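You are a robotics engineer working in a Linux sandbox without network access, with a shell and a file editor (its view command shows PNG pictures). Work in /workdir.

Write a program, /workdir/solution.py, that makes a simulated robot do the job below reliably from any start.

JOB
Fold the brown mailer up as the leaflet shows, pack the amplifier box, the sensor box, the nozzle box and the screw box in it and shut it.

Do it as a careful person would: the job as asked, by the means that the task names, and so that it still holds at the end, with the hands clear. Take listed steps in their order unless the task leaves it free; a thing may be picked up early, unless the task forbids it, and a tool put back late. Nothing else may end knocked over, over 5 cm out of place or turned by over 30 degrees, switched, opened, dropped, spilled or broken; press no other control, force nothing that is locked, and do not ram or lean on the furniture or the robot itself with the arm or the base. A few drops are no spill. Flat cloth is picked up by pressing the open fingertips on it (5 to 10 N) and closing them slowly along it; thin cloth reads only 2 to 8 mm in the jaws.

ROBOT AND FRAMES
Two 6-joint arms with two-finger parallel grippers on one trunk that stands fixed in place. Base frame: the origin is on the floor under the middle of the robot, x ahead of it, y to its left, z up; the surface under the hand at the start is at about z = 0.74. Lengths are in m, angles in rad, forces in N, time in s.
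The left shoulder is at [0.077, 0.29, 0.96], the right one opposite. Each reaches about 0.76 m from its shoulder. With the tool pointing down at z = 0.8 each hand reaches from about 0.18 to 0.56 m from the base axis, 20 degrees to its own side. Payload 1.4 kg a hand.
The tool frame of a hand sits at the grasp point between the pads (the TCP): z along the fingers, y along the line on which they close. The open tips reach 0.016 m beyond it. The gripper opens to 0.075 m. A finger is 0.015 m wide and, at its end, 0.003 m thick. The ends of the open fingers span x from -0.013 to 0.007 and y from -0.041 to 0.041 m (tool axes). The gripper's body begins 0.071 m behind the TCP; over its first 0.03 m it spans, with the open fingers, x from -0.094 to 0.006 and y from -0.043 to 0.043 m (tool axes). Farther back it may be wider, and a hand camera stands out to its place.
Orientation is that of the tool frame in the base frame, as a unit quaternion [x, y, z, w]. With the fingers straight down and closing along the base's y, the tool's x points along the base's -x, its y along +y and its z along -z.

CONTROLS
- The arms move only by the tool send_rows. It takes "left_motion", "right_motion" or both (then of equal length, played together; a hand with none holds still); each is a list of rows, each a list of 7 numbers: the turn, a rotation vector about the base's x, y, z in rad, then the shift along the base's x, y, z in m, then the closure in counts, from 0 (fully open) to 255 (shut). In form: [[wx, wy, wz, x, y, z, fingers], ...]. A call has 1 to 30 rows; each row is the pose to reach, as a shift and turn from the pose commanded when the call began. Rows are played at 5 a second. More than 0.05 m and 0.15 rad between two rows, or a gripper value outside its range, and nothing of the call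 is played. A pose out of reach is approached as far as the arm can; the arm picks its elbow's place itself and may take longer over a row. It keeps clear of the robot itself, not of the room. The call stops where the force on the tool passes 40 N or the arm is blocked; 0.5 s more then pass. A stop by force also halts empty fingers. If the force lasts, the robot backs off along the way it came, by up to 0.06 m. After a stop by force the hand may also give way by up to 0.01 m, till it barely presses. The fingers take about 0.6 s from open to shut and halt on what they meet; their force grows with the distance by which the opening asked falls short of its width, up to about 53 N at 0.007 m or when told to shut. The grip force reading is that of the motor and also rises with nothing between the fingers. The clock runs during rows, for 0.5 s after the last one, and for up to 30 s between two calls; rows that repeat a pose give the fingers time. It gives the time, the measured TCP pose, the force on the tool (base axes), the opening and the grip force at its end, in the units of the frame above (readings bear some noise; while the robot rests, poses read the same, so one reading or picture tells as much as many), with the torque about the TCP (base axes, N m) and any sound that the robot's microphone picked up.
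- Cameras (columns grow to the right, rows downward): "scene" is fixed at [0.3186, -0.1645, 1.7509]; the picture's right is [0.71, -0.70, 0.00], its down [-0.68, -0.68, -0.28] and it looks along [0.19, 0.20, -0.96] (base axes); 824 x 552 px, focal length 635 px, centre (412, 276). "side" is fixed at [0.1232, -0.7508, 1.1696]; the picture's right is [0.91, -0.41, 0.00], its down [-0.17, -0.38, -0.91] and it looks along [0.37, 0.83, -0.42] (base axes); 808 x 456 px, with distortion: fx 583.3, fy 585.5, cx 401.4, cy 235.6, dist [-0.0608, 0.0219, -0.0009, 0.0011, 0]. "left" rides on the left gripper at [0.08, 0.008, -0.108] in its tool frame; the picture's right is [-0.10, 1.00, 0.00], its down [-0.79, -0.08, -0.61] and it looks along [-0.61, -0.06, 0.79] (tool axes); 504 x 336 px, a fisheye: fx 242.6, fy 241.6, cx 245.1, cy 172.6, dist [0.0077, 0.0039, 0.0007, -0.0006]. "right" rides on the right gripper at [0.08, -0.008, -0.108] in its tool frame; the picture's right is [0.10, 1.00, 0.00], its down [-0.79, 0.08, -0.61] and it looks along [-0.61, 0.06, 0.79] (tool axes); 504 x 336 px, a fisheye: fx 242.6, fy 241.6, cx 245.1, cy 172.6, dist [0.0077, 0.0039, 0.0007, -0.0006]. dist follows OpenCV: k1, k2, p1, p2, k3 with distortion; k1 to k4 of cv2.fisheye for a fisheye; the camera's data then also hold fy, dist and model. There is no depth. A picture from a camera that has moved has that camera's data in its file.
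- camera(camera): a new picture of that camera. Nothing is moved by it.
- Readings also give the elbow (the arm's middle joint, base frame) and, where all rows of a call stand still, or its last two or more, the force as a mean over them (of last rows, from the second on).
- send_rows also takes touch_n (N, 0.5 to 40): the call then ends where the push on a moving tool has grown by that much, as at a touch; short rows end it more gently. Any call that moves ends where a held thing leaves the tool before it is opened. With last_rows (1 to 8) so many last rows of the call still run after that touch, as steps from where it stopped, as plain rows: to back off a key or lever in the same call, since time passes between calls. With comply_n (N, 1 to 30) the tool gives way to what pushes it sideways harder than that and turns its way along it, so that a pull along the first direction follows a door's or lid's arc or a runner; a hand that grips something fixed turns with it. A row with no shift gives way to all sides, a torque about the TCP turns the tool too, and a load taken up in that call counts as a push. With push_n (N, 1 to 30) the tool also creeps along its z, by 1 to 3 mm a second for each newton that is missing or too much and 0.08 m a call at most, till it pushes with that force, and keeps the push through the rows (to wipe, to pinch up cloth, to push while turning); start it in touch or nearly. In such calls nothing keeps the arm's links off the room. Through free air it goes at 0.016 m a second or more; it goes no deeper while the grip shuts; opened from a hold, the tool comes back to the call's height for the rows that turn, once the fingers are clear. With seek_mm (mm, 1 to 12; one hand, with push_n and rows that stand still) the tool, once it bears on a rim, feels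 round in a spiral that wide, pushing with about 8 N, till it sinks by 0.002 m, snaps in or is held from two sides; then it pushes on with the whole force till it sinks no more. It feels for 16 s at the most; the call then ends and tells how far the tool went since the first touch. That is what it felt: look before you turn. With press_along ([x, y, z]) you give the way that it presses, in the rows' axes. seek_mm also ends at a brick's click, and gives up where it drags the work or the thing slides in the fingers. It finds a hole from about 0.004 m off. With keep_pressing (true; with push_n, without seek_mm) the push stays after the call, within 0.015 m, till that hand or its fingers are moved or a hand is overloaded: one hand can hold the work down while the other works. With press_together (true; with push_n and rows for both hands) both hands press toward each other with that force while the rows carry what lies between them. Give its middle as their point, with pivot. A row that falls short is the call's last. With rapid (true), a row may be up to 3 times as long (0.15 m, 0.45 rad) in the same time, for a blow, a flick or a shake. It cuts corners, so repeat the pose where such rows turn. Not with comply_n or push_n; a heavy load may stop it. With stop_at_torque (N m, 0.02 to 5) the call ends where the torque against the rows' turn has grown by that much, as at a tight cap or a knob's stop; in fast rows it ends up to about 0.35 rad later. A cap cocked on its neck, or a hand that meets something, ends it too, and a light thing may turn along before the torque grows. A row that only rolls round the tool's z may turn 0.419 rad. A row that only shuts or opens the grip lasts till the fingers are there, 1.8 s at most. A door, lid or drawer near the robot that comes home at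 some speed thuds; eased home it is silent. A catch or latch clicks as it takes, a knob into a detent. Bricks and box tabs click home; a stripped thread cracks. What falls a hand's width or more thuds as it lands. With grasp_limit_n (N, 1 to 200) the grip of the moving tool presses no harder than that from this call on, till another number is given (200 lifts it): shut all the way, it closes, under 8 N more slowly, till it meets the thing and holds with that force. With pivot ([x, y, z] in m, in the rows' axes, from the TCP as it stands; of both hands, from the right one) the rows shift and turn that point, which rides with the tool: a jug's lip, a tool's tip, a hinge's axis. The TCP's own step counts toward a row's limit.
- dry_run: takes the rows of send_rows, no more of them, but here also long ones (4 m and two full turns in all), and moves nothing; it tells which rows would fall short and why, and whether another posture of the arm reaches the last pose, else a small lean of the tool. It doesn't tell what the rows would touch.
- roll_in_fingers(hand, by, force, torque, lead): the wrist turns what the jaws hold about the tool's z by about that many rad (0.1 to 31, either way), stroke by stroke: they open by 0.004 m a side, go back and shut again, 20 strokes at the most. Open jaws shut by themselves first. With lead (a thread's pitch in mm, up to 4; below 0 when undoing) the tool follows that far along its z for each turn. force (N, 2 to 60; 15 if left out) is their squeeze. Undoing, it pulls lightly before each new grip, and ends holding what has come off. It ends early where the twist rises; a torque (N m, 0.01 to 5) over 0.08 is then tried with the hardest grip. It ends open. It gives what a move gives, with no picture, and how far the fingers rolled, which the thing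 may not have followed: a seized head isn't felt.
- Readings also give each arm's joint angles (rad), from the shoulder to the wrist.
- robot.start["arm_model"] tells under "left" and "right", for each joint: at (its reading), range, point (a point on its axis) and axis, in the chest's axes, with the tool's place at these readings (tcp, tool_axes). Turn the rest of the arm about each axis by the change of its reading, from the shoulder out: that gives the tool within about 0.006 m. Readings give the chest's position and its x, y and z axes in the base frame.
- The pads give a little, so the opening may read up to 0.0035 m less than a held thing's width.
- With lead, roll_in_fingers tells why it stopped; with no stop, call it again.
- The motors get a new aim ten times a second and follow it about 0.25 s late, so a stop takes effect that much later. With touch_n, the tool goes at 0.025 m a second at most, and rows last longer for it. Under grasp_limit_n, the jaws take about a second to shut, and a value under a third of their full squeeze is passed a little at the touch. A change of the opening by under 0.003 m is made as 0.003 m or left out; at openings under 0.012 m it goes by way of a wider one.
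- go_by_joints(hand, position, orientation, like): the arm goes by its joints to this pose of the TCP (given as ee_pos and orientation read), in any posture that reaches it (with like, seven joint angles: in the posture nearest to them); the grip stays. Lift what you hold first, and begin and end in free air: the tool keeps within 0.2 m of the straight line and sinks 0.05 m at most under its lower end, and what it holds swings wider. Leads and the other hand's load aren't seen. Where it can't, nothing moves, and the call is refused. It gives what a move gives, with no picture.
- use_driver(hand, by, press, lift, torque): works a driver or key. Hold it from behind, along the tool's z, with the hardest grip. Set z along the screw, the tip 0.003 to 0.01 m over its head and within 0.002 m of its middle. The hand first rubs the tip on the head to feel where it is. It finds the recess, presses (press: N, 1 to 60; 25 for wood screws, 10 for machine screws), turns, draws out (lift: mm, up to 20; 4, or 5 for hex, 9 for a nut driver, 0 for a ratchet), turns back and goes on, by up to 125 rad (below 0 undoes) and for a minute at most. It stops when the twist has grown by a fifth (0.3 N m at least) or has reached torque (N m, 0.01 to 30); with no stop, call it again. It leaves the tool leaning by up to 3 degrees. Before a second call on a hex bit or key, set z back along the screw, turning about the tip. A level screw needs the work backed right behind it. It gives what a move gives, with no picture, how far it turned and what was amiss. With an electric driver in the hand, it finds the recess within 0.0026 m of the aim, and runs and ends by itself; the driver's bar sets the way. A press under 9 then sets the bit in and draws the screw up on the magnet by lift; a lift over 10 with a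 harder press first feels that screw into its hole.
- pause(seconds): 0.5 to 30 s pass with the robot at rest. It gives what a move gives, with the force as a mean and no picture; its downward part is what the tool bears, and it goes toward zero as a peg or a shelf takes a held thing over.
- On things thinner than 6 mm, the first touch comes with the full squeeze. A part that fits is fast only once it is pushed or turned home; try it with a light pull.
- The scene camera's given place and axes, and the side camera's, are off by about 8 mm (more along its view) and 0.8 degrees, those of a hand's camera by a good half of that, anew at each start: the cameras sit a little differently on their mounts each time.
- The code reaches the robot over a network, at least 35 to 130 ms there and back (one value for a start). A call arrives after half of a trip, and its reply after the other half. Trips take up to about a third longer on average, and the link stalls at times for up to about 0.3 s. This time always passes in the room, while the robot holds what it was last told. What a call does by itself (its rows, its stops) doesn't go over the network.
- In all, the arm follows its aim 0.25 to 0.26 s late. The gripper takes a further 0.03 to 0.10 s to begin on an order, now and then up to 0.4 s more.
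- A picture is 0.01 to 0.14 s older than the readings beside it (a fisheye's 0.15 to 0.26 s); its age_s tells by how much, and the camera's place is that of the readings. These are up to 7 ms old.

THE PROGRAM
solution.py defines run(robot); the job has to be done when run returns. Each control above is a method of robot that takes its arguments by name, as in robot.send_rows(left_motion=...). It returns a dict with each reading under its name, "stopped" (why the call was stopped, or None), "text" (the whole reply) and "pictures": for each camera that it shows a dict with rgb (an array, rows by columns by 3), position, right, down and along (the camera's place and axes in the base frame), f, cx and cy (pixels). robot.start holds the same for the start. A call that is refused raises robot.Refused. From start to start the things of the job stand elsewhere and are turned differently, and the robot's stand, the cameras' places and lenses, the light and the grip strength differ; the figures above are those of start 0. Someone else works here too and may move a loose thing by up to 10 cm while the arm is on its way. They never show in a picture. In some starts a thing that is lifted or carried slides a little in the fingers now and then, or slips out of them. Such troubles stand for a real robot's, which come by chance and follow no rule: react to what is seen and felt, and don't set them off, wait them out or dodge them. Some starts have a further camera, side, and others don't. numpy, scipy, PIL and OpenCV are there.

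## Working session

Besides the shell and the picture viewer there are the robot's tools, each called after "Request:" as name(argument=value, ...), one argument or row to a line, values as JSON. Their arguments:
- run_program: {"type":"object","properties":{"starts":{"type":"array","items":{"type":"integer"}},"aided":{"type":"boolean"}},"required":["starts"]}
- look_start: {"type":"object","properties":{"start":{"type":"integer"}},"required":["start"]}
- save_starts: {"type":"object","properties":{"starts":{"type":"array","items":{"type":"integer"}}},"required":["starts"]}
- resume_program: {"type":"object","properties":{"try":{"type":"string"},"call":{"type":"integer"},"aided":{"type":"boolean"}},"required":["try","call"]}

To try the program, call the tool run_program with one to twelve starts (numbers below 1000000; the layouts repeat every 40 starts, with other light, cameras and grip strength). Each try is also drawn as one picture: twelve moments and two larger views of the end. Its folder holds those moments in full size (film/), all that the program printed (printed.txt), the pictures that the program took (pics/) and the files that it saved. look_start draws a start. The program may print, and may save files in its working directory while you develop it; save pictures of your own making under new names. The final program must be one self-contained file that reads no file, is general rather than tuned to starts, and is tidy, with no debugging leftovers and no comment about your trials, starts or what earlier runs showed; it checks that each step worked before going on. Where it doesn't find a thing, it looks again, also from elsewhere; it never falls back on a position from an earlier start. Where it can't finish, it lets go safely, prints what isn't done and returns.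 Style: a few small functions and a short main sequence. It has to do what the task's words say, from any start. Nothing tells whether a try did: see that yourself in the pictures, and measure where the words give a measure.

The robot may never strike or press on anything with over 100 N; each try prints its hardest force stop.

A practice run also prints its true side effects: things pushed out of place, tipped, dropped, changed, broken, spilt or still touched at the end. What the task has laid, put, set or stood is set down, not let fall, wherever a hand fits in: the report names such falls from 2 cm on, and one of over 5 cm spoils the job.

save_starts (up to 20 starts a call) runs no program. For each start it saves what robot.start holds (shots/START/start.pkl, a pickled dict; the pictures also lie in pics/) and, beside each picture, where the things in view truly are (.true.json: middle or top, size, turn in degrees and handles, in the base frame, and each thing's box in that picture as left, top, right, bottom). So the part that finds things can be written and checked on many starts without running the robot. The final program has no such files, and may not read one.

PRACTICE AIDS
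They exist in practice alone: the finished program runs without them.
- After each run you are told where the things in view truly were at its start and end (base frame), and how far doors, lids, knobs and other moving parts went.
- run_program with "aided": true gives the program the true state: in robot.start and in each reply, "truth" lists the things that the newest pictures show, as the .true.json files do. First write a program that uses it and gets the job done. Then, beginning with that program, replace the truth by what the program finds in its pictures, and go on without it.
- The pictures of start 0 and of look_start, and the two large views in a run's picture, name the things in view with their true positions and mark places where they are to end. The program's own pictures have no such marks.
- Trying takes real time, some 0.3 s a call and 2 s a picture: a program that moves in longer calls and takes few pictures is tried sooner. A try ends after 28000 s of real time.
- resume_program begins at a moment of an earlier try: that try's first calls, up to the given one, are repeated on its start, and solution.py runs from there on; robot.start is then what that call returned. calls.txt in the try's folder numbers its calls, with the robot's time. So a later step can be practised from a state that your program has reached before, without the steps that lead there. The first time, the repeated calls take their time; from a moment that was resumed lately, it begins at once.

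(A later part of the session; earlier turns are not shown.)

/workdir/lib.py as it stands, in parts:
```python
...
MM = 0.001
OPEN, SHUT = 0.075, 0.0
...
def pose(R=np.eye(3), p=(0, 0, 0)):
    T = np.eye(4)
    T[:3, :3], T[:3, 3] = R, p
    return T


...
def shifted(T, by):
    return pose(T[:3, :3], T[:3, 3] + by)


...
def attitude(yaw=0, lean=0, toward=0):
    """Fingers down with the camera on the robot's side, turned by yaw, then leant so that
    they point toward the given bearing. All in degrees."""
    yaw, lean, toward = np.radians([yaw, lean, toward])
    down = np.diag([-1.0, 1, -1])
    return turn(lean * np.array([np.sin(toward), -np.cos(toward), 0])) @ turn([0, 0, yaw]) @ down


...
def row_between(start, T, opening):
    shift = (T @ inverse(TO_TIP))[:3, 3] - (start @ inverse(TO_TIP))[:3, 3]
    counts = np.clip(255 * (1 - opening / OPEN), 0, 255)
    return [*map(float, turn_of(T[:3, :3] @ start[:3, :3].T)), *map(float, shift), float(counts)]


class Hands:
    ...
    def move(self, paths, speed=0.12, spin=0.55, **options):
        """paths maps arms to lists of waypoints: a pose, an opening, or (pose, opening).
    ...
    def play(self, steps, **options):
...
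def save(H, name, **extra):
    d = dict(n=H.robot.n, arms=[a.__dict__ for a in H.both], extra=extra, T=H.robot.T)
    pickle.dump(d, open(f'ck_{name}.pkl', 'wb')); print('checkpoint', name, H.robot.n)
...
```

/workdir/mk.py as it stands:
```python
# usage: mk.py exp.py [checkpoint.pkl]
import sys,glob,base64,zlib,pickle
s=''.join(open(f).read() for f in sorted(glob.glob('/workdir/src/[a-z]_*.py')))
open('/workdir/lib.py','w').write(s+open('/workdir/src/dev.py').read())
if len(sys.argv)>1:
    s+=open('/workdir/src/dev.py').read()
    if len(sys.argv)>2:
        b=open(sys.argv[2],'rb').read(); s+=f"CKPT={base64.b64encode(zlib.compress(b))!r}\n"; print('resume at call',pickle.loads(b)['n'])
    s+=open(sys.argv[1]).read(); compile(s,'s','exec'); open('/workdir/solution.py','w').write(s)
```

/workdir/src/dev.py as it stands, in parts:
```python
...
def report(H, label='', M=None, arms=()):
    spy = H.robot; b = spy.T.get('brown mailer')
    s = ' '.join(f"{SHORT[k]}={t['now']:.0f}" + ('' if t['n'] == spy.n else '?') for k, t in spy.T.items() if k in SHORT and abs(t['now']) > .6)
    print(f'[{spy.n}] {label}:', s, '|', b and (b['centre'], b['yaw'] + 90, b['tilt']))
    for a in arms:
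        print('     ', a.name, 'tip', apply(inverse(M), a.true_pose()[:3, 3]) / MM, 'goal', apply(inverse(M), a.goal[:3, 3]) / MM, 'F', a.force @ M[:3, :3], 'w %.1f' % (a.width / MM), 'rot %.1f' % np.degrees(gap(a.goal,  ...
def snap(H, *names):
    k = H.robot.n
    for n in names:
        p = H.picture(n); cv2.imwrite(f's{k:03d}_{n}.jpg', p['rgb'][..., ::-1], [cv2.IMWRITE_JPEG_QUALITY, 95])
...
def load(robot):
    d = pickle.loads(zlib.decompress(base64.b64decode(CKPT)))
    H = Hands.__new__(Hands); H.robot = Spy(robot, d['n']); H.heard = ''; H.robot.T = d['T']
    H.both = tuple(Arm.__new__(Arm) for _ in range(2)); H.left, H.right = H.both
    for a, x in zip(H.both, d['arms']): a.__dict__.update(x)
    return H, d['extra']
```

View /workdir/v/m.png

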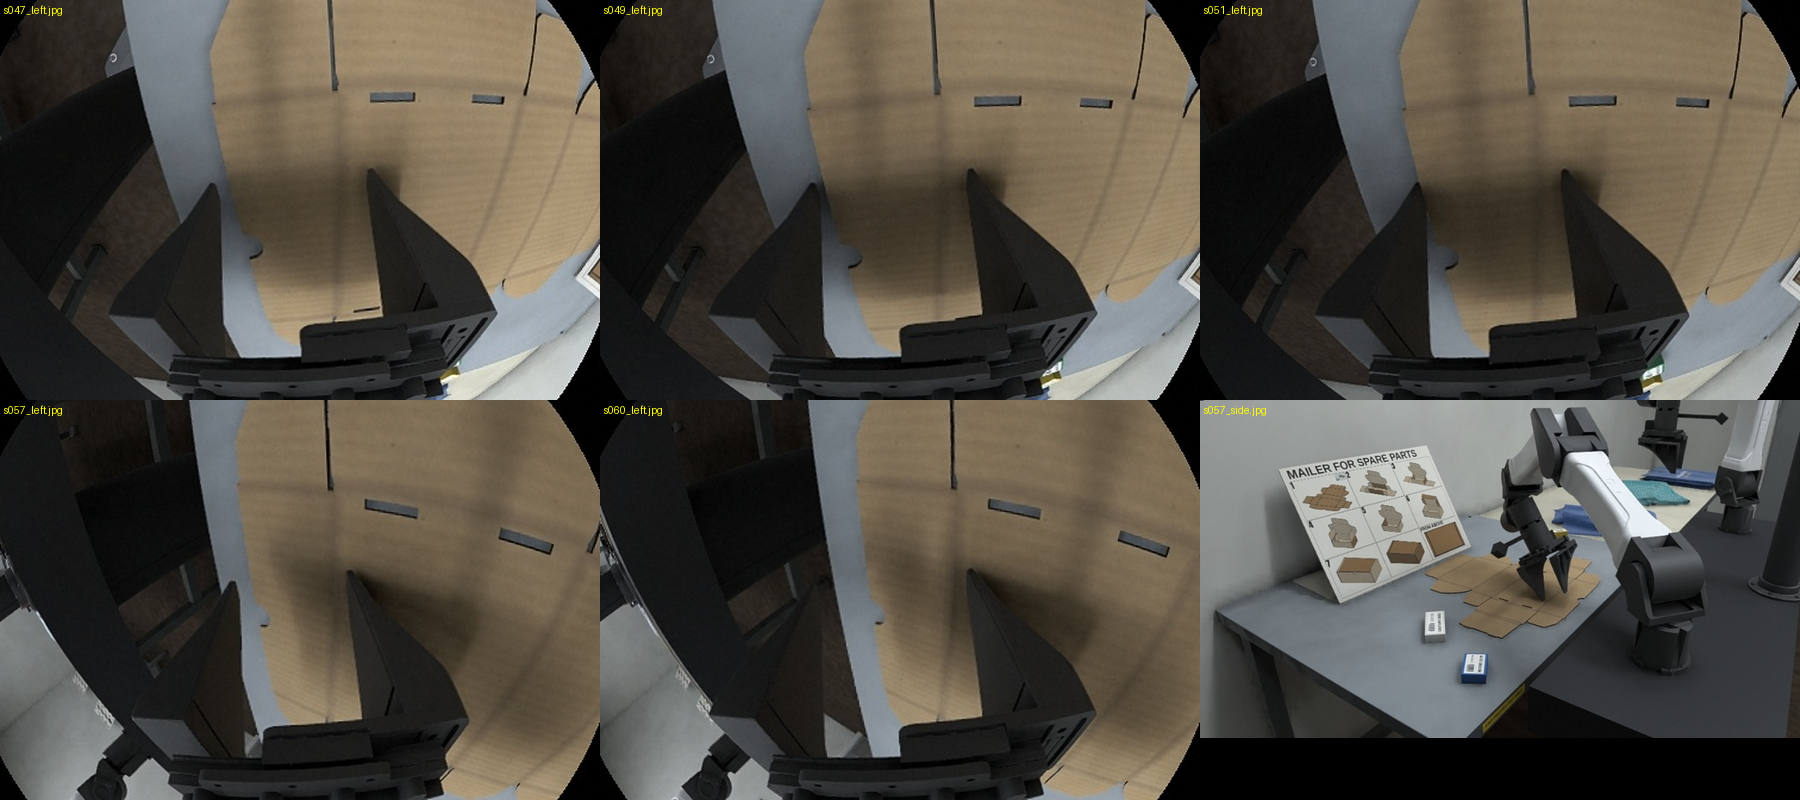

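```bash
cd /workdir; sed -i "s/'w %.1f' % (a.width \/ MM),/'w %.1f' % (a.width \/ MM), 'g %.1f' % spy.last[a.name+'_finger_force'],/" src/dev.py
cat > exp.py <<'E'
def run(robot):
    H,X=load(robot); L,R=H.both; M=X['M']
    P=lambda u,v,z,*att,w=0: M@pose(attitude(*att),MM*np.array([u,v,z]))@pose(p=[0,w*MM,0])
    def mv(p,lab,**k):
        H.move(p,**k); report(H,lab,M,list(p))
    F=lambda u,z,a,o: P(u,45,z,-90,a,180,w=-o/2)
    for lim in (4,7,11):
        print('limit',lim)
        H.move({L:[(F(-42,30,-2,75),OPEN),F(-42,8,-2,75)]},speed=.08)
        H.move({L:[F(-42,-14,-2,75)]},speed=.04)
        L.opening=0
        mv({L:[F(-42,-14,-2,75)]*5},'close',grasp_limit_n=lim)
        for a in (4,10,17,25,32):
            mv({L:[F(-42,-20,a,70)]},f'tilt{a}',spin=.3)
        snap(H,'left')
        L.opening=OPEN
        mv({L:[F(-42,-20,32,70)]*4},f'open',spin=.2)
        H.move({L:[F(-42,30,32,70)]})
E
python3 mk.py exp.py runs/007_start8/ck_cal.pkl
```

```text
resume at call 45
```

Request:
resume_program(
  try="007_start8",
  call=45,
  aided=true,
)

```text
start 8: the program ran to its end; ended at 101 s after 33 calls; force stops 0; side effects: none; picture: runs/015_start8/film.png
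truly, at the start (base frame, m): brown mailer middle [0.401, 0.007, 0.741], turned -88.0 degrees; amplifier box middle [0.462, 0.265, 0.749], turned 133.0 degrees; brown mailer inside top [0.405, 0.007, 0.743], turned -88.0 degrees; sensor box middle [0.324, 0.325, 0.749], turned 123.0 degrees; nozzle box middle [0.532, -0.334, 0.749], turned -128.0 degrees; screw box middle [0.513, -0.239, 0.749], turned -66.0 degrees; brown mailer left front ear middle [0.315, 0.118, 0.741], turned to -0.0 degrees (shut 90.0, open 0.0); brown mailer left wall top middle [0.396, 0.162, 0.741], turned to 0.0 degrees (shut 90.0, open 0.0); brown mailer left inner wall middle [0.395, 0.194, 0.741], turned to 0.0 degrees (shut 90.0, open 0.0); brown mailer left outer wall middle [0.397, 0.13, 0.741], turned to -0.0 degrees (shut 90.0, open 0.0); brown mailer front wall middle [0.318, 0.005, 0.741], turned to 0.0 degrees (shut 90.0, open 0.0); brown mailer left back ear middle [0.479, 0.123, 0.741], turned to 0.0 degrees (shut 90.0, open 0.0); brown mailer back wall middle [0.484, 0.01, 0.741], turned to -0.0 degrees (shut 90.0, open 0.0); blue t-shirt middle [0.478, -0.602, 0.73], its own corners (two of the hem, then the upper outer ends) [[0.555, -0.418, 0.722], [0.627, -0.493, 0.722], [0.454, -0.602, 0.733], [0.508, -0.618, 0.729]], the middle of its top edge [0.684, -0.715, 0.732], 29% lying open; brown mailer right front ear middle [0.322, -0.109, 0.741], turned to -0.0 degrees (shut 90.0, open 0.0); brown mailer left lid wing middle [0.562, 0.115, 0.741], turned to 0.0 degrees (shut 90.0, open 0.0)
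truly, at the end (base frame, m): brown mailer middle [0.406, 0.012, 0.742], turned -88.0 degrees; amplifier box middle [0.462, 0.265, 0.749], turned 133.0 degrees; brown mailer inside top [0.41, 0.012, 0.743], turned -88.0 degrees; sensor box middle [0.324, 0.325, 0.749], turned 123.0 degrees; nozzle box middle [0.532, -0.334, 0.749], turned -128.0 degrees; screw box middle [0.513, -0.239, 0.749], turned -66.0 degrees; brown mailer front wall middle [0.324, 0.009, 0.742], turned to 0.1 degrees (shut 90.0, open 0.0); brown mailer left front ear middle [0.321, 0.122, 0.742], turned to 0.2 degrees (shut 90.0, open 0.0); brown mailer left outer wall middle [0.402, 0.134, 0.742], turned to 0.0 degrees (shut 90.0, open 0.0); brown mailer left wall top middle [0.401, 0.167, 0.742], turned to -0.0 degrees (shut 90.0, open 0.0); brown mailer right front ear middle [0.329, -0.105, 0.742], turned to 0.0 degrees (shut 90.0, open 0.0); brown mailer back wall middle [0.49, 0.015, 0.742], turned to -0.1 degrees (shut 90.0, open 0.0); brown mailer left inner wall middle [0.399, 0.198, 0.742], turned to -0.0 degrees (shut 90.0, open 0.0); brown mailer left back ear middle [0.484, 0.129, 0.742], turned to 0.0 degrees (shut 90.0, open 0.0); brown mailer right outer wall middle [0.411, -0.11, 0.742], turned to 0.0 degrees (shut 90.0, open 0.0); brown mailer right wall top middle [0.412, -0.143, 0.742], turned to -0.0 degrees (shut 90.0, open 0.0)
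truly, parts that move: brown mailer left front ear turns from 90 (shut) to 0 (open) degrees: -0 at the start, -0 to 0.2 on the way, 0.2 at the end; brown mailer left wall top turns from 90 (shut) to 0 (open) degrees: 0 at the start, 0 to 0 on the way, -0 at the end; brown mailer left inner wall turns from 90 (shut) to 0 (open) degrees: 0 at the start, 0 to 0 on the way, -0 at the end; brown mailer left outer wall turns from 90 (shut) to 0 (open) degrees: -0 at the start, -0 to 0.1 on the way, 0 at the end; brown mailer front wall turns from 90 (shut) to 0 (open) degrees: 0 at the start, 0 to 12.1 on the way, 0.1 at the end; brown mailer left back ear turns from 90 (shut) to 0 (open) degrees: 0 at the start, 0 to 0 on the way, 0 at the end; brown mailer back wall turns from 90 (shut) to 0 (open) degrees: -0 at the start, -0.1 to -0 on the way, -0.1 at the end; brown mailer right front ear turns from 90 (shut) to 0 (open) degrees: -0 at the start, -0 to -0 on the way, 0 at the end
6, 0.742], 3.0, 0)
      left tip [-69.2  45.    2.2] goal [-73.7  45.   -5.2] F [-7.8  5.5  3.4] w 5.0 g 0.0 rot 0.9
[53] tilt32:  | ([0.389, 0.007, 0.742], 3.0, 0)
      left tip [-71.8  45.    0.8] goal [-71.7  45.   -1.5] F [-7.6  5.4  1.5] w 0.0 g 20.8 rot 0.6
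[55] open:  | ([0.393, 0.009, 0.742], 2.0, 0)
      left tip [-93.1  45.6  22.6] goal [-71.7  45.   -1.5] F [-1.4 -1.2  4.3] w 74.5 g 0.0 rot 5.8
limit 7
[59] close:  | ([0.4, 0.009, 0.742], 2.0, 0)
      left tip [-81.4  45.9  -1.6] goal [-79.5  45.  -15.3] F [-1.9  1.2 10.1] w 61.9 g 5.2 rot 0.8
[60] tilt4: F=6 | ([0.402, 0.009, 0.741], 2.0, 0)
      left tip [-82.9  46.5   0.6] goal [-76.9  45.  -17.6] F [-7.2  3.  11.5] w 56.7 g 5.2 rot 1.5
[61] tilt10: F=12 | ([0.402, 0.009, 0.741], 2.0, 0)
      left tip [-82.   46.2   4.3] goal [-76.5  45.  -13.9] F [-7.1  3.8 10. ] w 56.5 g 4.4 rot 1.3
[62] tilt17:  | ([0.401, 0.009, 0.742], 2.0, 0)
      left tip [-78.   45.9   6.3] goal [-75.5  45.   -9.8] F [-2.7  0.6  4.8] w 44.5 g 0.0 rot 0.8
[63] tilt25:  | ([0.396, 0.008, 0.742], 2.0, 0)
      left tip [-72.2  44.3   0.6] goal [-73.7  45.   -5.2] F [-6.9  5.2  4.7] w 0.0 g 24.7 rot 0.4
[64] tilt32:  | ([0.396, 0.008, 0.742], 2.0, 0)
      left tip [-71.7  44.2   1.1] goal [-71.7  45.   -1.5] F [-8.   4.6  2. ] w 0.0 g 25.2 rot 0.5
[66] open:  | ([0.399, 0.01, 0.742], 2.0, 0)
      left tip [-95.5  45.3  22.9] goal [-71.7  45.   -1.5] F [-2.2 -0.7  6.3] w 74.3 g 0.0 rot 6.4
limit 11
[70] close:  | ([0.402, 0.01, 0.742], 1.0, 0)
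      left tip [-84.9  47.7  -1.9] goal [-79.5  45.  -15.3] F [-3.   0.5 10.4] w 52.3 g 8.6 rot 1.3
[71] tilt4: F=6 | ([0.406, 0.01, 0.741], 2.0, 0)
      left tip [-81.2  47.7   1. ] goal [-76.9  45.  -17.6] F [-6.5  3.4 10.7] w 51.9 g 7.1 rot 1.3
[72] tilt10: F=12 | ([0.406, 0.01, 0.741], 2.0, 0)
      left tip [-81.   47.1   3.6] goal [-76.5  45.  -13.9] F [-6.5  3.1  9.5] w 51.9 g 7.4 rot 1.3
[73] tilt17:  | ([0.404, 0.01, 0.742], 2.0, 0)
      left tip [-76.8  46.8   5.1] goal [-75.5  45.   -9.8] F [-6.   4.3  6.5] w 35.1 g 0.0 rot 1.0
[74] tilt25:  | ([0.401, 0.009, 0.742], 3.0, 0)
      left tip [-72.6  44.7   1.5] goal [-73.7  45.   -5.2] F [ 1.3 -1.4  0.4] w 0.0 g 27.5 rot 0.1
[75] tilt32:  | ([0.401, 0.009, 0.742], 3.0, 0)
      left tip [-71.1  45.    1.4] goal [-71.7  45.   -1.5] F [-7.5  5.1  2.7] w 0.0 g 27.9 rot 0.5
[77] open:  | ([0.405, 0.012, 0.742], 2.0, 0)
      left tip [-93.7  47.2  22.8] goal [-71.7  45.   -1.5] F [-1.6 -0.9  4.7] w 74.3 g 0.0 rot 5.6
```

```bash
cd /workdir; cat > exp.py <<'E'
def run(robot):
    H,X=load(robot); L,R=H.both; M=X['M']
    P=lambda u,v,z,*att,w=0: M@pose(attitude(*att),MM*np.array([u,v,z]))@pose(p=[0,w*MM,0])
    def mv(p,lab,**k):
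        H.move(p,**k); report(H,lab,M,list(p))
    F=lambda u,z,a,o: P(u,45,z,-90,a,180,w=-o/2)
    for lim in (5,9):
        print('limit',lim)
        H.move({L:[(F(-42,30,-2,75),OPEN),F(-42,8,-2,75)]},speed=.08)
        H.move({L:[F(-42,-2,-2,75),0.070]},speed=.04)
        mv({L:[F(-42,-40,-2,75)]},'down',speed=.06)
        L.opening=0
        mv({L:[F(-42,-40,-2,75)]*5},'close',grasp_limit_n=lim)
        for a in (6,14,22,32):
            mv({L:[F(-42,-42,a,70)]},f'tilt{a}',spin=.3)
        snap(H,'left')
        if lim==5: save(H,'lift',M=M)
        L.opening=OPEN
        mv({L:[F(-42,-42,32,70)]*4},f'open',spin=.2,grasp_limit_n=200)
        H.move({L:[F(-42,30,32,70)]})
E
python3 mk.py exp.py runs/007_start8/ck_cal.pkl
```

```text
resume at call 45
```

Request:
resume_program(
  try="007_start8",
  call=45,
  aided=true,
)

```text
start 8: the program ran to its end; ended at 81 s after 22 calls; force stops 0; side effects: none; picture: runs/016_start8/film.png
truly, at the start (base frame, m): brown mailer middle [0.401, 0.007, 0.741], turned -88.0 degrees; amplifier box middle [0.462, 0.265, 0.749], turned 133.0 degrees; brown mailer inside top [0.405, 0.007, 0.743], turned -88.0 degrees; sensor box middle [0.324, 0.325, 0.749], turned 123.0 degrees; nozzle box middle [0.532, -0.334, 0.749], turned -128.0 degrees; screw box middle [0.513, -0.239, 0.749], turned -66.0 degrees; brown mailer left front ear middle [0.315, 0.118, 0.741], turned to -0.0 degrees (shut 90.0, open 0.0); brown mailer left wall top middle [0.396, 0.162, 0.741], turned to 0.0 degrees (shut 90.0, open 0.0); brown mailer left inner wall middle [0.395, 0.194, 0.741], turned to 0.0 degrees (shut 90.0, open 0.0); brown mailer left outer wall middle [0.397, 0.13, 0.741], turned to -0.0 degrees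 (shut 90.0, open 0.0); brown mailer front wall middle [0.318, 0.005, 0.741], turned to 0.0 degrees (shut 90.0, open 0.0); brown mailer left back ear middle [0.479, 0.123, 0.741], turned to 0.0 degrees (shut 90.0, open 0.0); brown mailer back wall middle [0.484, 0.01, 0.741], turned to -0.0 degrees (shut 90.0, open 0.0); blue t-shirt middle [0.478, -0.602, 0.73], its own corners (two of the hem, then the upper outer ends) [[0.555, -0.418, 0.722], [0.627, -0.493, 0.722], [0.454, -0.602, 0.733], [0.508, -0.618, 0.729]], the middle of its top edge [0.684, -0.715, 0.732], 29% lying open; brown mailer right front ear middle [0.322, -0.109, 0.741], turned to -0.0 degrees (shut 90.0, open 0.0); brown mailer left lid wing middle [0.562, 0.115, 0.741], turned to 0.0 degrees (shut 90.0, open 0.0)
truly, at the end (base frame, m): brown mailer middle [0.393, 0.007, 0.742], turned -88.0 degrees; amplifier box middle [0.462, 0.265, 0.749], turned 133.0 degrees; brown mailer inside top [0.397, 0.007, 0.743], turned -88.0 degrees; sensor box middle [0.324, 0.325, 0.749], turned 123.0 degrees; nozzle box middle [0.532, -0.334, 0.749], turned -128.0 degrees; screw box middle [0.513, -0.239, 0.749], turned -66.0 degrees; brown mailer front wall middle [0.311, 0.004, 0.742], turned to 0.1 degrees (shut 90.0, open 0.0); brown mailer left front ear middle [0.308, 0.117, 0.742], turned to 0.2 degrees (shut 90.0, open 0.0); brown mailer left outer wall middle [0.389, 0.129, 0.742], turned to 0.1 degrees (shut 90.0, open 0.0); brown mailer left wall top middle [0.388, 0.162, 0.742], turned to -0.0 degrees (shut 90.0, open 0.0); brown mailer back wall middle [0.477, 0.01, 0.742], turned to -0.0 degrees (shut 90.0, open 0.0); brown mailer left inner wall middle [0.387, 0.193, 0.742], turned to -0.0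 degrees (shut 90.0, open 0.0); brown mailer right front ear middle [0.316, -0.11, 0.742], turned to 0.2 degrees (shut 90.0, open 0.0); brown mailer left back ear middle [0.471, 0.123, 0.742], turned to 0.1 degrees (shut 90.0, open 0.0); brown mailer right outer wall middle [0.398, -0.116, 0.742], turned to 0.0 degrees (shut 90.0, open 0.0); brown mailer right wall top middle [0.399, -0.148, 0.742], turned to -0.0 degrees (shut 90.0, open 0.0)
truly, parts that move: brown mailer left front ear turns from 90 (shut) to 0 (open) degrees: -0 at the start, -0 to 0.2 on the way, 0.2 at the end; brown mailer left wall top turns from 90 (shut) to 0 (open) degrees: 0 at the start, 0 to 0 on the way, -0 at the end; brown mailer left inner wall turns from 90 (shut) to 0 (open) degrees: 0 at the start, 0 to 0 on the way, -0 at the end; brown mailer left outer wall turns from 90 (shut) to 0 (open) degrees: -0 at the start, -0 to 0.2 on the way, 0.1 at the end; brown mailer front wall turns from 90 (shut) to 0 (open) degrees: 0 at the start, -0.2 to 8 on the way, 0.1 at the end; brown mailer left back ear turns from 90 (shut) to 0 (open) degrees: 0 at the start, 0 to 0.1 on the way, 0.1 at the end; brown mailer back wall turns from 90 (shut) to 0 (open) degrees: -0 at the start, -0.1 to -0 on the way, -0 at the end; brown mailer right front ear turns from 90 (shut) to 0 (open) degrees: -0 at the start, -0 to 0.2 on the way, 0.2 at the end
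limit 5
[48] down:  | ([0.4, 0.007, 0.741], 2.0, 0)
      left tip [-79.9  45.5  -3.8] goal [-79.5  45.  -41.3] F [-4.7  3.4 25. ] w 69.9 g 0.0 rot 0.5
[49] close:  | ([0.399, 0.007, 0.741], 2.0, 0)
      left tip [-81.1  46.6  -3.6] goal [-79.5  45.  -41.3] F [-4.2  3.4 24.3] w 65.7 g 6.3 rot 1.4
[50] tilt6: F=8 | ([0.399, 0.007, 0.741], 2.0, 0)
      left tip [-80.9  46.9  -0. ] goal [-76.8  45.  -38.3] F [-8.6  1.4 21.5] w 65.3 g 4.3 rot 2.7
[51] tilt14:  | ([0.398, 0.007, 0.741], 2.0, 0)
      left tip [-72.5  44.9   3.2] goal [-76.   45.  -33.5] F [-3.2  0.6 17.9] w 46.4 g 0.1 rot 1.6
[52] tilt22:  | ([0.394, 0.006, 0.741], 2.0, 0)
      left tip [-65.3  43.4   1.7] goal [-74.5  45.  -28.9] F [1.1 0.4 9.3] w 17.0 g 0.0 rot 1.6
[53] tilt32:  | ([0.39, 0.006, 0.741], 3.0, 0)
      left tip [-63.6  44.   -0.9] goal [-71.7  45.  -23.5] F [-4.   4.7  8.9] w 0.0 g 17.9 rot 1.3
checkpoint lift 54
[55] open:  | ([0.393, 0.007, 0.741], 2.0, 0)
      left tip [-85.5  45.4  22.1] goal [-71.7  45.  -23.5] F [-0.7 -1.5  4.4] w 74.5 g 0.0 rot 4.9
limit 9
[59] down:  | ([0.393, 0.007, 0.742], 2.0, 0)
      left tip [-81.2  45.8  -1.6] goal [-79.5  45.  -41.3] F [-2.9  2.2 24.8] w 69.9 g 0.6 rot 1.0
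[60] close:  | ([0.394, 0.007, 0.742], 2.0, 0)
      left tip [-90.5  47.2  -2.4] goal [-79.5  45.  -41.3] F [-4.3  1.8 25.3] w 42.4 g 5.9 rot 2.7
[61] tilt6:  | ([0.394, 0.007, 0.742], 2.0, 0)
      left tip [-83.3  46.6  -0.5] goal [-76.8  45.  -38.3] F [-8.8  4.2 20.1] w 27.9 g 0.0 rot 2.2
[62] tilt14:  | ([0.392, 0.006, 0.742], 2.0, 0)
      left tip [-75.1  45.7  -0.8] goal [-76.   45.  -33.5] F [-1.5 -0.6 12.8] w 5.0 g 0.1 rot 1.2
[63] tilt22:  | ([0.391, 0.006, 0.742], 3.0, 0)
      left tip [-74.1  45.1  -1.2] goal [-74.5  45.  -28.9] F [-3.3  4.1 10.5] w 0.0 g 19.2 rot 0.9
[64] tilt32:  | ([0.391, 0.006, 0.742], 3.0, 0)
      left tip [-75.1  47.   -0.5] goal [-71.7  45.  -23.5] F [-6.   5.4  9.1] w 0.0 g 18.9 rot 1.7
[66] open:  | ([0.391, 0.006, 0.742], 3.0, 0)
      left tip [-101.6   45.1   22.4] goal [-71.7  45.  -23.5] F [-0.6 -2.2 11.7] w 73.9 g 0.1 rot 8.8
```

```bash
cd /workdir
cat > exp.py <<'E'
def run(robot):
    H,X=load(robot); L,R=H.both; M=X['M']
    P=lambda u,v,z,*att,w=0: M@pose(attitude(*att),MM*np.array([u,v,z]))@pose(p=[0,w*MM,0])
    def mv(p,lab,**k):
        H.move(p,**k); report(H,lab,M,list(p))
    o=24
    B=lambda *pts,lean=48: {a:[(P(-5,v*a.side,z,0,lean,-90*a.side,w=-a.side*o/2),o*MM) for v,z in pts] for a in H.both}
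    H.move(B((222,60)),speed=.2); mv(B((222,-3)),'down',speed=.06)
    mv(B((192,-3)),'push',speed=.04)
    for v,z in ((192,10),(192,25),(190,40),(180,50),(165,60)):
        mv(B((v,z)),f'{v},{z}',speed=.04)
    snap(H,'left','side')
    save(H,'lift',M=M)
E
python3 mk.py exp.py runs/007_start8/ck_cal.pkl
```

```text
resume at call 45
```

Request:
resume_program(
  try="007_start8",
  call=45,
  aided=true,
)

```text
start 8: the program ran to its end; ended at 47 s after 10 calls; force stops 0; side effects: none; picture: runs/017_start8/film.png
truly, at the start (base frame, m): brown mailer middle [0.401, 0.007, 0.741], turned -88.0 degrees; amplifier box middle [0.462, 0.265, 0.749], turned 133.0 degrees; brown mailer inside top [0.405, 0.007, 0.743], turned -88.0 degrees; sensor box middle [0.324, 0.325, 0.749], turned 123.0 degrees; nozzle box middle [0.532, -0.334, 0.749], turned -128.0 degrees; screw box middle [0.513, -0.239, 0.749], turned -66.0 degrees; brown mailer left front ear middle [0.315, 0.118, 0.741], turned to -0.0 degrees (shut 90.0, open 0.0); brown mailer left wall top middle [0.396, 0.162, 0.741], turned to 0.0 degrees (shut 90.0, open 0.0); brown mailer left inner wall middle [0.395, 0.194, 0.741], turned to 0.0 degrees (shut 90.0, open 0.0); brown mailer left outer wall middle [0.397, 0.13, 0.741], turned to -0.0 degrees (shut 90.0, open 0.0); brown mailer front wall middle [0.318, 0.005, 0.741], turned to 0.0 degrees (shut 90.0, open 0.0); brown mailer left back ear middle [0.479, 0.123, 0.741], turned to 0.0 degrees (shut 90.0, open 0.0); brown mailer back wall middle [0.484, 0.01, 0.741], turned to -0.0 degrees (shut 90.0, open 0.0); blue t-shirt middle [0.478, -0.602, 0.73], its own corners (two of the hem, then the upper outer ends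) [[0.555, -0.418, 0.722], [0.627, -0.493, 0.722], [0.454, -0.602, 0.733], [0.508, -0.618, 0.729]], the middle of its top edge [0.684, -0.715, 0.732], 29% lying open; brown mailer right front ear middle [0.322, -0.109, 0.741], turned to -0.0 degrees (shut 90.0, open 0.0); brown mailer left lid wing middle [0.562, 0.115, 0.741], turned to 0.0 degrees (shut 90.0, open 0.0)
truly, at the end (base frame, m): brown mailer middle [0.398, 0.007, 0.742], turned -88.0 degrees; amplifier box middle [0.462, 0.265, 0.749], turned 133.0 degrees; brown mailer inside top [0.402, 0.007, 0.743], turned -88.0 degrees; sensor box middle [0.324, 0.325, 0.749], turned 123.0 degrees; nozzle box middle [0.532, -0.334, 0.749], turned -128.0 degrees; screw box middle [0.513, -0.239, 0.749], turned -66.0 degrees; brown mailer right inner wall middle [0.404, -0.18, 0.743], turned to 0.5 degrees (shut 90.0, open 0.0); brown mailer right wall top middle [0.403, -0.148, 0.742], turned to 0.6 degrees (shut 90.0, open 0.0); brown mailer left wall top middle [0.394, 0.162, 0.742], turned to 0.3 degrees (shut 90.0, open 0.0); brown mailer left inner wall middle [0.393, 0.193, 0.742], turned to 0.3 degrees (shut 90.0, open 0.0); brown mailer right outer wall middle [0.402, -0.116, 0.742], turned to 0.6 degrees (shut 90.0, open 0.0); brown mailer left outer wall middle [0.395, 0.129, 0.742], turned to -0.0 degrees (shut 90.0, open 0.0); brown mailer right front ear middle [0.32, -0.109, 0.742], turned to 0.0 degrees (shut 90.0, open 0.0); brown mailer left front ear middle [0.313, 0.118, 0.742], turned to 0.0 degrees (shut 90.0, open 0.0); brown mailer right back ear middle [0.484, -0.104, 0.742], turned to 0.0 degrees (shut 90.0, open 0.0); brown mailer left back ear middle [0.476, 0.123, 0.742], turned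 to 0.0 degrees (shut 90.0, open 0.0)
truly, parts that move: brown mailer left front ear turns from 90 (shut) to 0 (open) degrees: -0 at the start, -0 to -0 on the way, 0 at the end; brown mailer left wall top turns from 90 (shut) to 0 (open) degrees: 0 at the start, 0 to 0.3 on the way, 0.3 at the end; brown mailer left inner wall turns from 90 (shut) to 0 (open) degrees: 0 at the start, 0 to 0.3 on the way, 0.3 at the end; brown mailer left outer wall turns from 90 (shut) to 0 (open) degrees: -0 at the start, -0 to 0.4 on the way, -0 at the end; brown mailer front wall turns from 90 (shut) to 0 (open) degrees: 0 at the start, 0 to 0 on the way, 0 at the end; brown mailer left back ear turns from 90 (shut) to 0 (open) degrees: 0 at the start, 0 to 0 on the way, 0 at the end; brown mailer back wall turns from 90 (shut) to 0 (open) degrees: -0 at the start, -0 to -0 on the way, -0 at the end; brown mailer right front ear turns from 90 (shut) to 0 (open) degrees: -0 at the start, -0 to -0 on the way, 0 at the end
[47] down:  | ([0.401, 0.007, 0.741], 2.0, 0)
      left tip [ -7.  213.8   6.3] goal [ -5.  214.    5.9] F [-1.6  0.4  3.6] w 23.9 g 0.1 rot 0.5
      right tip [  -8.3 -213.3    8. ] goal [  -5.  -214.     5.9] F [ 2.6 -4.1  0.5] w 23.9 g 0.0 rot 1.2
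[48] push:  | ([0.402, 0.006, 0.742], 2.0, 0)
      left tip [  3.3 202.6   6.8] goal [ -5.  184.    5.9] F [ 3.9 10.8  1.2] w 24.4 g 1.6 rot 3.0
      right tip [   3.  -204.1    7.8] goal [  -5.  -184.     5.9] F [  5.5 -12.2  -0.1] w 24.4 g 1.9 rot 3.1
[49] 192,10:  | ([0.398, 0.006, 0.742], 2.0, 0)
      left tip [ -2.  202.3   8.4] goal [ -5.  184.   18.9] F [ 3.9  7.5 -3.3] w 24.6 g 2.6 rot 4.1
      right tip [  -1.4 -204.3    8.5] goal [  -5.  -184.    18.9] F [ 3.9 -8.8 -2.5] w 24.4 g 2.4 rot 4.0
[50] 192,25:  | ([0.398, 0.007, 0.742], 2.0, 0)
      left tip [ -6.8 185.   30.4] goal [ -5.  184.   33.9] F [ 3.4  0.4 -3.3] w 23.9 g 0.1 rot 0.9
      right tip [  -6.4 -183.7   30.9] goal [  -5.  -184.    33.9] F [ 6.9 -3.3 -3.9] w 23.9 g 0.0 rot 0.7
[51] 190,40:  | ([0.398, 0.007, 0.742], 2.0, 0)
      left tip [ -8.1 183.7  45.2] goal [ -5.  182.   48.9] F [ 2.   0.4 -4.8] w 23.9 g 0.0 rot 0.8
      right tip [  -6.8 -182.9   45.2] goal [  -5.  -182.    48.9] F [ 1.  -0.8 -2.7] w 23.9 g 0.0 rot 0.6
[52] 180,50:  | ([0.398, 0.007, 0.742], 2.0, 0)
      left tip [ -5.8 172.5  56.2] goal [ -5.  172.   58.9] F [ 4.   1.7 -2.1] w 23.9 g 0.1 rot 0.3
      right tip [  -6.4 -172.2   56.1] goal [  -5.  -172.    58.9] F [ 4.4 -3.  -2.8] w 23.9 g 0.1 rot 0.5
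[53] 165,60:  | ([0.398, 0.007, 0.742], 2.0, 0)
      left tip [ -6.1 157.5  67.5] goal [ -5.  157.   68.9] F [ 7.5  3.  -2.5] w 23.9 g 0.1 rot 0.5
      right tip [  -6.6 -157.2   66.5] goal [  -5.  -157.    68.9] F [ 3.7 -2.7 -3. ] w 23.9 g 0.1 rot 0.4
checkpoint lift 55
```

```bash
cd /workdir
cat > exp.py <<'E'
def run(robot):
    H,X=load(robot); L,R=H.both; M=X['M']
    P=lambda u,v,z,*att,w=0: M@pose(attitude(*att),MM*np.array([u,v,z]))@pose(p=[0,w*MM,0])
    def mv(p,lab,**k):
        H.move(p,**k); report(H,lab,M,list(p))
    F=lambda v,z,a,o: P(-77,v,z,0,a,90,w=o/2)
    H.move({R:[(F(71,60,-2,75),OPEN),F(71,8,-2,75)]},speed=.15); snap(H,'right')
    H.move({R:[F(71,-2,-2,75),0.070]},speed=.04)
    mv({R:[F(71,-30,-2,75)]},'down',speed=.06)
    R.opening=0
    mv({R:[F(71,-30,-2,75)]*5},'close',grasp_limit_n=4)
    for a in (6,12,18,24,32,40,50):
        mv({R:[F(71,-34,a,68)]},f'tilt{a}',spin=.3)
        if a in (12,32): snap(H,'right')
    snap(H,'right','side')
    save(H,'lift',M=M)
    R.opening=OPEN
    mv({R:[F(71,-34,50,68)]*4},f'open',spin=.2,grasp_limit_n=200)
E
python3 mk.py exp.py runs/007_start8/ck_cal.pkl
```

```text
resume at call 45
```

Request:
resume_program(
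  try="007_start8",
  call=45,
  aided=true,
)

```text
start 8: the program ran to its end; ended at 61 s after 17 calls; force stops 0; side effects: parcel front is still touched; picture: runs/018_start8/film.png
truly, at the start (base frame, m): brown mailer middle [0.401, 0.007, 0.741], turned -88.0 degrees; amplifier box middle [0.462, 0.265, 0.749], turned 133.0 degrees; brown mailer inside top [0.405, 0.007, 0.743], turned -88.0 degrees; sensor box middle [0.324, 0.325, 0.749], turned 123.0 degrees; nozzle box middle [0.532, -0.334, 0.749], turned -128.0 degrees; screw box middle [0.513, -0.239, 0.749], turned -66.0 degrees; brown mailer left front ear middle [0.315, 0.118, 0.741], turned to -0.0 degrees (shut 90.0, open 0.0); brown mailer left wall top middle [0.396, 0.162, 0.741], turned to 0.0 degrees (shut 90.0, open 0.0); brown mailer left inner wall middle [0.395, 0.194, 0.741], turned to 0.0 degrees (shut 90.0, open 0.0); brown mailer left outer wall middle [0.397, 0.13, 0.741], turned to -0.0 degrees (shut 90.0, open 0.0); brown mailer front wall middle [0.318, 0.005, 0.741], turned to 0.0 degrees (shut 90.0, open 0.0); brown mailer left back ear middle [0.479, 0.123, 0.741], turned to 0.0 degrees (shut 90.0, open 0.0); brown mailer back wall middle [0.484, 0.01, 0.741], turned to -0.0 degrees (shut 90.0, open 0.0); blue t-shirt middle [0.478, -0.602, 0.73], its own corners (two of the hem, then the upper outer ends) [[0.555, -0.418, 0.722], [0.627, -0.493, 0.722], [0.454, -0.602, 0.733], [0.508, -0.618, 0.729]], the middle of its top edge [0.684, -0.715, 0.732], 29% lying open; brown mailer right front ear middle [0.322, -0.109, 0.741], turned to -0.0 degrees (shut 90.0, open 0.0); brown mailer left lid wing middle [0.562, 0.115, 0.741], turned to 0.0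 degrees (shut 90.0, open 0.0)
truly, at the end (base frame, m): brown mailer middle [0.4, 0.028, 0.742], turned -91.0 degrees; amplifier box middle [0.462, 0.265, 0.749], turned 133.0 degrees; brown mailer inside top [0.404, 0.028, 0.743], turned -91.0 degrees; sensor box middle [0.324, 0.325, 0.749], turned 123.0 degrees; nozzle box middle [0.532, -0.334, 0.749], turned -128.0 degrees; screw box middle [0.513, -0.239, 0.749], turned -66.0 degrees; brown mailer left front ear middle [0.32, 0.143, 0.742], turned to 0.1 degrees (shut 90.0, open 0.0); brown mailer front wall middle [0.317, 0.03, 0.741], turned to 0.0 degrees (shut 90.0, open 0.0); brown mailer left outer wall middle [0.402, 0.151, 0.742], turned to 0.0 degrees (shut 90.0, open 0.0); brown mailer left wall top middle [0.402, 0.183, 0.742], turned to -0.0 degrees (shut 90.0, open 0.0); brown mailer left inner wall middle [0.403, 0.215, 0.742], turned to -0.0 degrees (shut 90.0, open 0.0); brown mailer left back ear middle [0.483, 0.141, 0.742], turned to 0.1 degrees (shut 90.0, open 0.0); brown mailer back wall middle [0.483, 0.027, 0.742], turned to -0.0 degrees (shut 90.0, open 0.0); brown mailer right front ear middle [0.317, -0.084, 0.742], turned to 0.0 degrees (shut 90.0, open 0.0); brown mailer right outer wall middle [0.398, -0.094, 0.742], turned to 0.1 degrees (shut 90.0, open 0.0); brown mailer left lid wing middle [0.567, 0.129, 0.742], turned to 0.0 degrees (shut 90.0, open 0.0)
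truly, parts that move: brown mailer left front ear turns from 90 (shut) to 0 (open) degrees: -0 at the start, -0 to 11.5 on the way, 0.1 at the end; brown mailer left wall top turns from 90 (shut) to 0 (open) degrees: 0 at the start, 0 to 0 on the way, -0 at the end; brown mailer left inner wall turns from 90 (shut) to 0 (open) degrees: 0 at the start, 0 to 0 on the way, -0 at the end; brown mailer left outer wall turns from 90 (shut) to 0 (open) degrees: -0 at the start, -0 to -0 on the way, 0 at the end; brown mailer front wall turns from 90 (shut) to 0 (open) degrees: 0 at the start, 0 to 0 on the way, 0 at the end; brown mailer left back ear turns from 90 (shut) to 0 (open) degrees: 0 at the start, 0 to 0.1 on the way, 0.1 at the end; brown mailer back wall turns from 90 (shut) to 0 (open) degrees: -0 at the start, -0 to -0 on the way, -0 at the end; brown mailer right front ear turns from 90 (shut) to 0 (open) degrees: -0 at the start, -0 to -0 on the way, 0 at the end
[49] down:  | ([0.401, 0.007, 0.741], 2.0, 0)
      right tip [-78.7 107.8  -1.2] goal [-77.  108.5 -31.3] F [-3.9 -6.6 11.3] w 69.9 g 0.0 rot 0.5
[50] close:  | ([0.4, 0.008, 0.742], 2.0, 0)
      right tip [-78.5 108.8  -0.5] goal [-77.  108.5 -31.3] F [ 0.4 -1.1 11.3] w 67.6 g 4.7 rot 0.3
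[51] tilt6: Lfe=12 | ([0.4, 0.008, 0.742], 2.0, 0)
      right tip [-76.5 106.6   4.6] goal [-77.  104.8 -30.4] F [ 4.9  5.9 10.1] w 67.4 g 2.4 rot 0.8
[52] tilt12:  | ([0.4, 0.012, 0.741], 1.0, 0)
      right tip [-76.7 104.1   6.3] goal [-77.  104.3 -26.9] F [1.8 1.4 9.1] w 48.7 g 0.6 rot 1.2
[54] tilt18:  | ([0.4, 0.017, 0.741], 0.0, 0)
      right tip [-76.2 102.9   7.4] goal [-77.  103.3 -23.5] F [-0.3 -0.4  7.5] w 33.8 g 0.5 rot 1.8
[55] tilt24:  | ([0.4, 0.027, 0.742], -1.0, 0)
      right tip [-73.3 107.3   5.7] goal [-77.  102.1 -20.2] F [4.7 0.9 6.4] w 15.5 g 0.0 rot 2.4
[56] tilt32:  | ([0.4, 0.03, 0.742], -1.0, 0)
      right tip [-71.3 108.    2.7] goal [-77.   99.8 -16. ] F [4.3 2.3 2.9] w 0.0 g 39.4 rot 3.0
[58] tilt40:  | ([0.4, 0.03, 0.742], -1.0, 0)
      right tip [-70.4 107.    3.1] goal [-77.   97.  -12.1] F [2.4 3.8 0.3] w 0.0 g 38.7 rot 3.0
[59] tilt50:  | ([0.4, 0.029, 0.742], -1.0, 0)
      right tip [-73.2 100.3   3.4] goal [-77.   92.9  -8. ] F [0.2 1.5 3.2] w 0.0 g 39.5 rot 2.2
checkpoint lift 61
[62] open:  | ([0.4, 0.028, 0.742], -1.0, 0)
      right tip [-74.5 117.3  33.5] goal [-77.   92.9  -8. ] F [0.9 2.4 7. ] w 73.9 g 0.0 rot 9.9
```

```bash
cd /workdir
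cat > exp.py <<'E'
def run(robot):
    H,X=load(robot); L,R=H.both; M=X['M']
    P=lambda u,v,z,*att,w=0: M@pose(attitude(*att),MM*np.array([u,v,z]))@pose(p=[0,w*MM,0])
    def mv(p,lab,**k):
        H.move(p,**k); report(H,lab,M,list(p))
    for u,dz,top in ((-77,-14,30),(77,-22,40)):
        F=lambda v,z,a,o,w=None: (P(u,v,z,0,a,90,w=o/2),(w or o)*MM)
        H.move({R:[F(70,40,-2,75),F(70,8,-2,75)]},speed=.15)
        H.move({R:[F(70,-2,-2,75)]},speed=.04)
        mv({R:[F(70,dz,-2,75,69)]},'down',speed=.06)
        n=4
        steps=[F(70+3*k,dz-2*k,-2+(top+2)*k/n,69-3.2*k,68-3.2*k) for k in range(1,n+1)]
        H.play({R:steps}); report(H,'up',M,[R])
        snap(H,'right')
        R.opening=OPEN
        mv({R:[R.goal]*3},f'open')
        H.move({R:[shifted(R.goal,[0,0,.06])]}); report(H,'away')
    snap(H,'side')
E
python3 mk.py exp.py runs/007_start8/ck_cal.pkl
```

```text
resume at call 45
```

Request:
resume_program(
  try="007_start8",
  call=45,
  aided=true,
)

```text
start 8: the program ran to its end; ended at 58 s after 15 calls; force stops 0; side effects: none; picture: runs/019_start8/film.png
truly, at the start (base frame, m): brown mailer middle [0.401, 0.007, 0.741], turned -88.0 degrees; amplifier box middle [0.462, 0.265, 0.749], turned 133.0 degrees; brown mailer inside top [0.405, 0.007, 0.743], turned -88.0 degrees; sensor box middle [0.324, 0.325, 0.749], turned 123.0 degrees; nozzle box middle [0.532, -0.334, 0.749], turned -128.0 degrees; screw box middle [0.513, -0.239, 0.749], turned -66.0 degrees; brown mailer left front ear middle [0.315, 0.118, 0.741], turned to -0.0 degrees (shut 90.0, open 0.0); brown mailer left wall top middle [0.396, 0.162, 0.741], turned to 0.0 degrees (shut 90.0, open 0.0); brown mailer left inner wall middle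 [0.395, 0.194, 0.741], turned to 0.0 degrees (shut 90.0, open 0.0); brown mailer left outer wall middle [0.397, 0.13, 0.741], turned to -0.0 degrees (shut 90.0, open 0.0); brown mailer front wall middle [0.318, 0.005, 0.741], turned to 0.0 degrees (shut 90.0, open 0.0); brown mailer left back ear middle [0.479, 0.123, 0.741], turned to 0.0 degrees (shut 90.0, open 0.0); brown mailer back wall middle [0.484, 0.01, 0.741], turned to -0.0 degrees (shut 90.0, open 0.0); blue t-shirt middle [0.478, -0.602, 0.73], its own corners (two of the hem, then the upper outer ends) [[0.555, -0.418, 0.722], [0.627, -0.493, 0.722], [0.454, -0.602, 0.733], [0.508, -0.618, 0.729]], the middle of its top edge [0.684, -0.715, 0.732], 29% lying open; brown mailer right front ear middle [0.322, -0.109, 0.741], turned to -0.0 degrees (shut 90.0, open 0.0); brown mailer left lid wing middle [0.562, 0.115, 0.741], turned to 0.0 degrees (shut 90.0, open 0.0)
truly, at the end (base frame, m): brown mailer middle [0.419, 0.052, 0.742], turned -94.0 degrees; amplifier box middle [0.477, 0.285, 0.749], turned 152.0 degrees; brown mailer inside top [0.423, 0.051, 0.743], turned -94.0 degrees; sensor box middle [0.324, 0.325, 0.749], turned 123.0 degrees; nozzle box middle [0.532, -0.334, 0.749], turned -128.0 degrees; screw box middle [0.513, -0.239, 0.749], turned -66.0 degrees; brown mailer left back ear middle [0.508, 0.159, 0.742], turned to 0.1 degrees (shut 90.0, open 0.0); brown mailer back wall middle [0.502, 0.046, 0.742], turned to 0.0 degrees (shut 90.0, open 0.0); brown mailer left outer wall middle [0.427, 0.174, 0.742], turned to 0.2 degrees (shut 90.0, open 0.0); brown mailer left wall top middle [0.429, 0.206, 0.742], turned to 0.0 degrees (shut 90.0, open 0.0); brown mailer left lid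 wing middle [0.59, 0.143, 0.742], turned to 0.2 degrees (shut 90.0, open 0.0); brown mailer lid middle [0.583, 0.04, 0.742], turned to -0.0 degrees (shut 90.0, open 0.0); brown mailer left inner wall middle [0.431, 0.238, 0.742], turned to 0.0 degrees (shut 90.0, open 0.0); brown mailer left front ear middle [0.345, 0.171, 0.742], turned to 0.2 degrees (shut 90.0, open 0.0); brown mailer front wall middle [0.336, 0.057, 0.742], turned to 0.1 degrees (shut 90.0, open 0.0); brown mailer right back ear middle [0.492, -0.067, 0.742], turned to 0.3 degrees (shut 90.0, open 0.0)
truly, parts that move: brown mailer left front ear turns from 90 (shut) to 0 (open) degrees: -0 at the start, -0 to 0.2 on the way, 0.2 at the end; brown mailer left wall top turns from 90 (shut) to 0 (open) degrees: 0 at the start, 0 to 0 on the way, 0 at the end; brown mailer left inner wall turns from 90 (shut) to 0 (open) degrees: 0 at the start, 0 to 0 on the way, 0 at the end; brown mailer left outer wall turns from 90 (shut) to 0 (open) degrees: -0 at the start, -0 to 0.2 on the way, 0.2 at the end; brown mailer front wall turns from 90 (shut) to 0 (open) degrees: 0 at the start, 0 to 0.1 on the way, 0.1 at the end; brown mailer left back ear turns from 90 (shut) to 0 (open) degrees: 0 at the start, 0 to 0.1 on the way, 0.1 at the end; brown mailer back wall turns from 90 (shut) to 0 (open) degrees: -0 at the start, -0.1 to -0 on the way, 0 at the end; brown mailer right front ear turns from 90 (shut) to 0 (open) degrees: -0 at the start, -0 to -0 on the way, 0 at the end
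[48] down:  | ([0.401, 0.007, 0.741], 2.0, 0)
      right tip [-78.2 107.3  -0.6] goal [-77.  107.5 -15.3] F [ -6.9 -10.    6. ] w 68.9 g 0.3 rot 0.3
[49] up:  | ([0.402, 0.012, 0.741], 1.0, 0)
      right tip [-74.1 110.2  17.3] goal [-77.  106.3  -8. ] F [5.1 0.3 7.3] w 55.4 g 0.1 rot 2.2
[51] open:  | ([0.402, 0.012, 0.742], 1.0, 0)
      right tip [-73.5 115.9  23.9] goal [-77.  106.3  -8. ] F [2.2 1.7 1.2] w 74.3 g 0.0 rot 3.7
[52] away:  | ([0.402, 0.011, 0.742], 1.0, 0)
[55] down:  | ([0.403, 0.012, 0.741], 1.0, 0)
      right tip [37.9 74.9  3.2] goal [ 77.  107.5 -23.3] F [-8.3 -5.9  8.6] w 68.7 g 0.8 rot 10.8
[56] up:  | ([0.419, 0.052, 0.742], -4.0, 0)
      right tip [ 75.3 108.6  20.7] goal [ 77.  103.5 -11.9] F [-6.2 -2.5  6.5] w 54.6 g 0.2 rot 4.1
  TXT 58 ['right hand out of reach, approached as far as the arm can: row 1 (row 1: the arm is stretched; short by 0.0 m and 0.07 rad)']
[58] open:  | ([0.419, 0.052, 0.742], -4.0, 0)
      right tip [ 72.1 113.2  30. ] goal [ 72.1 113.2  30. ] F [2.  1.4 0.5] w 74.5 g 0.1 rot 0.0
[59] away:  | ([0.419, 0.052, 0.742], -4.0, 0)
```

```bash
cd /workdir; cat > exp.py <<'E'
import re
def run(robot):
    H,X=load(robot); L,R=H.both
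    def minx(y,z,att,op=0.0):
        xs=np.arange(.40,.10,-.01)[:30]
        rows=[row_between(L.aim,pose(attitude(*att),[x,y,z]),op) for x in xs]
        r=robot.dry_run(left_motion=rows)
        t=[l for l in r['text'].split('\n') if 'short' in l]
        return t
    print(minx(.05,.74,(0,30,0)))
    for y in (.05,.2):
      for yaw in (0,-90,-150):
        out=[]
        for lean in (0,15,30,45,60):
            t=' '.join(minx(y,.74,(yaw,lean,0)))
            m=re.search(r'rows? (\d+)',t); why=re.search(r': the arm ([a-z ]{8})',t)
            out.append((lean, round(.41-.01*int(m.group(1)),2) if m else None, why and why.group(1)))
        print(y,yaw,out)
E
python3 mk.py exp.py runs/007_start8/ck_cal.pkl
```

```text
resume at call 45
```

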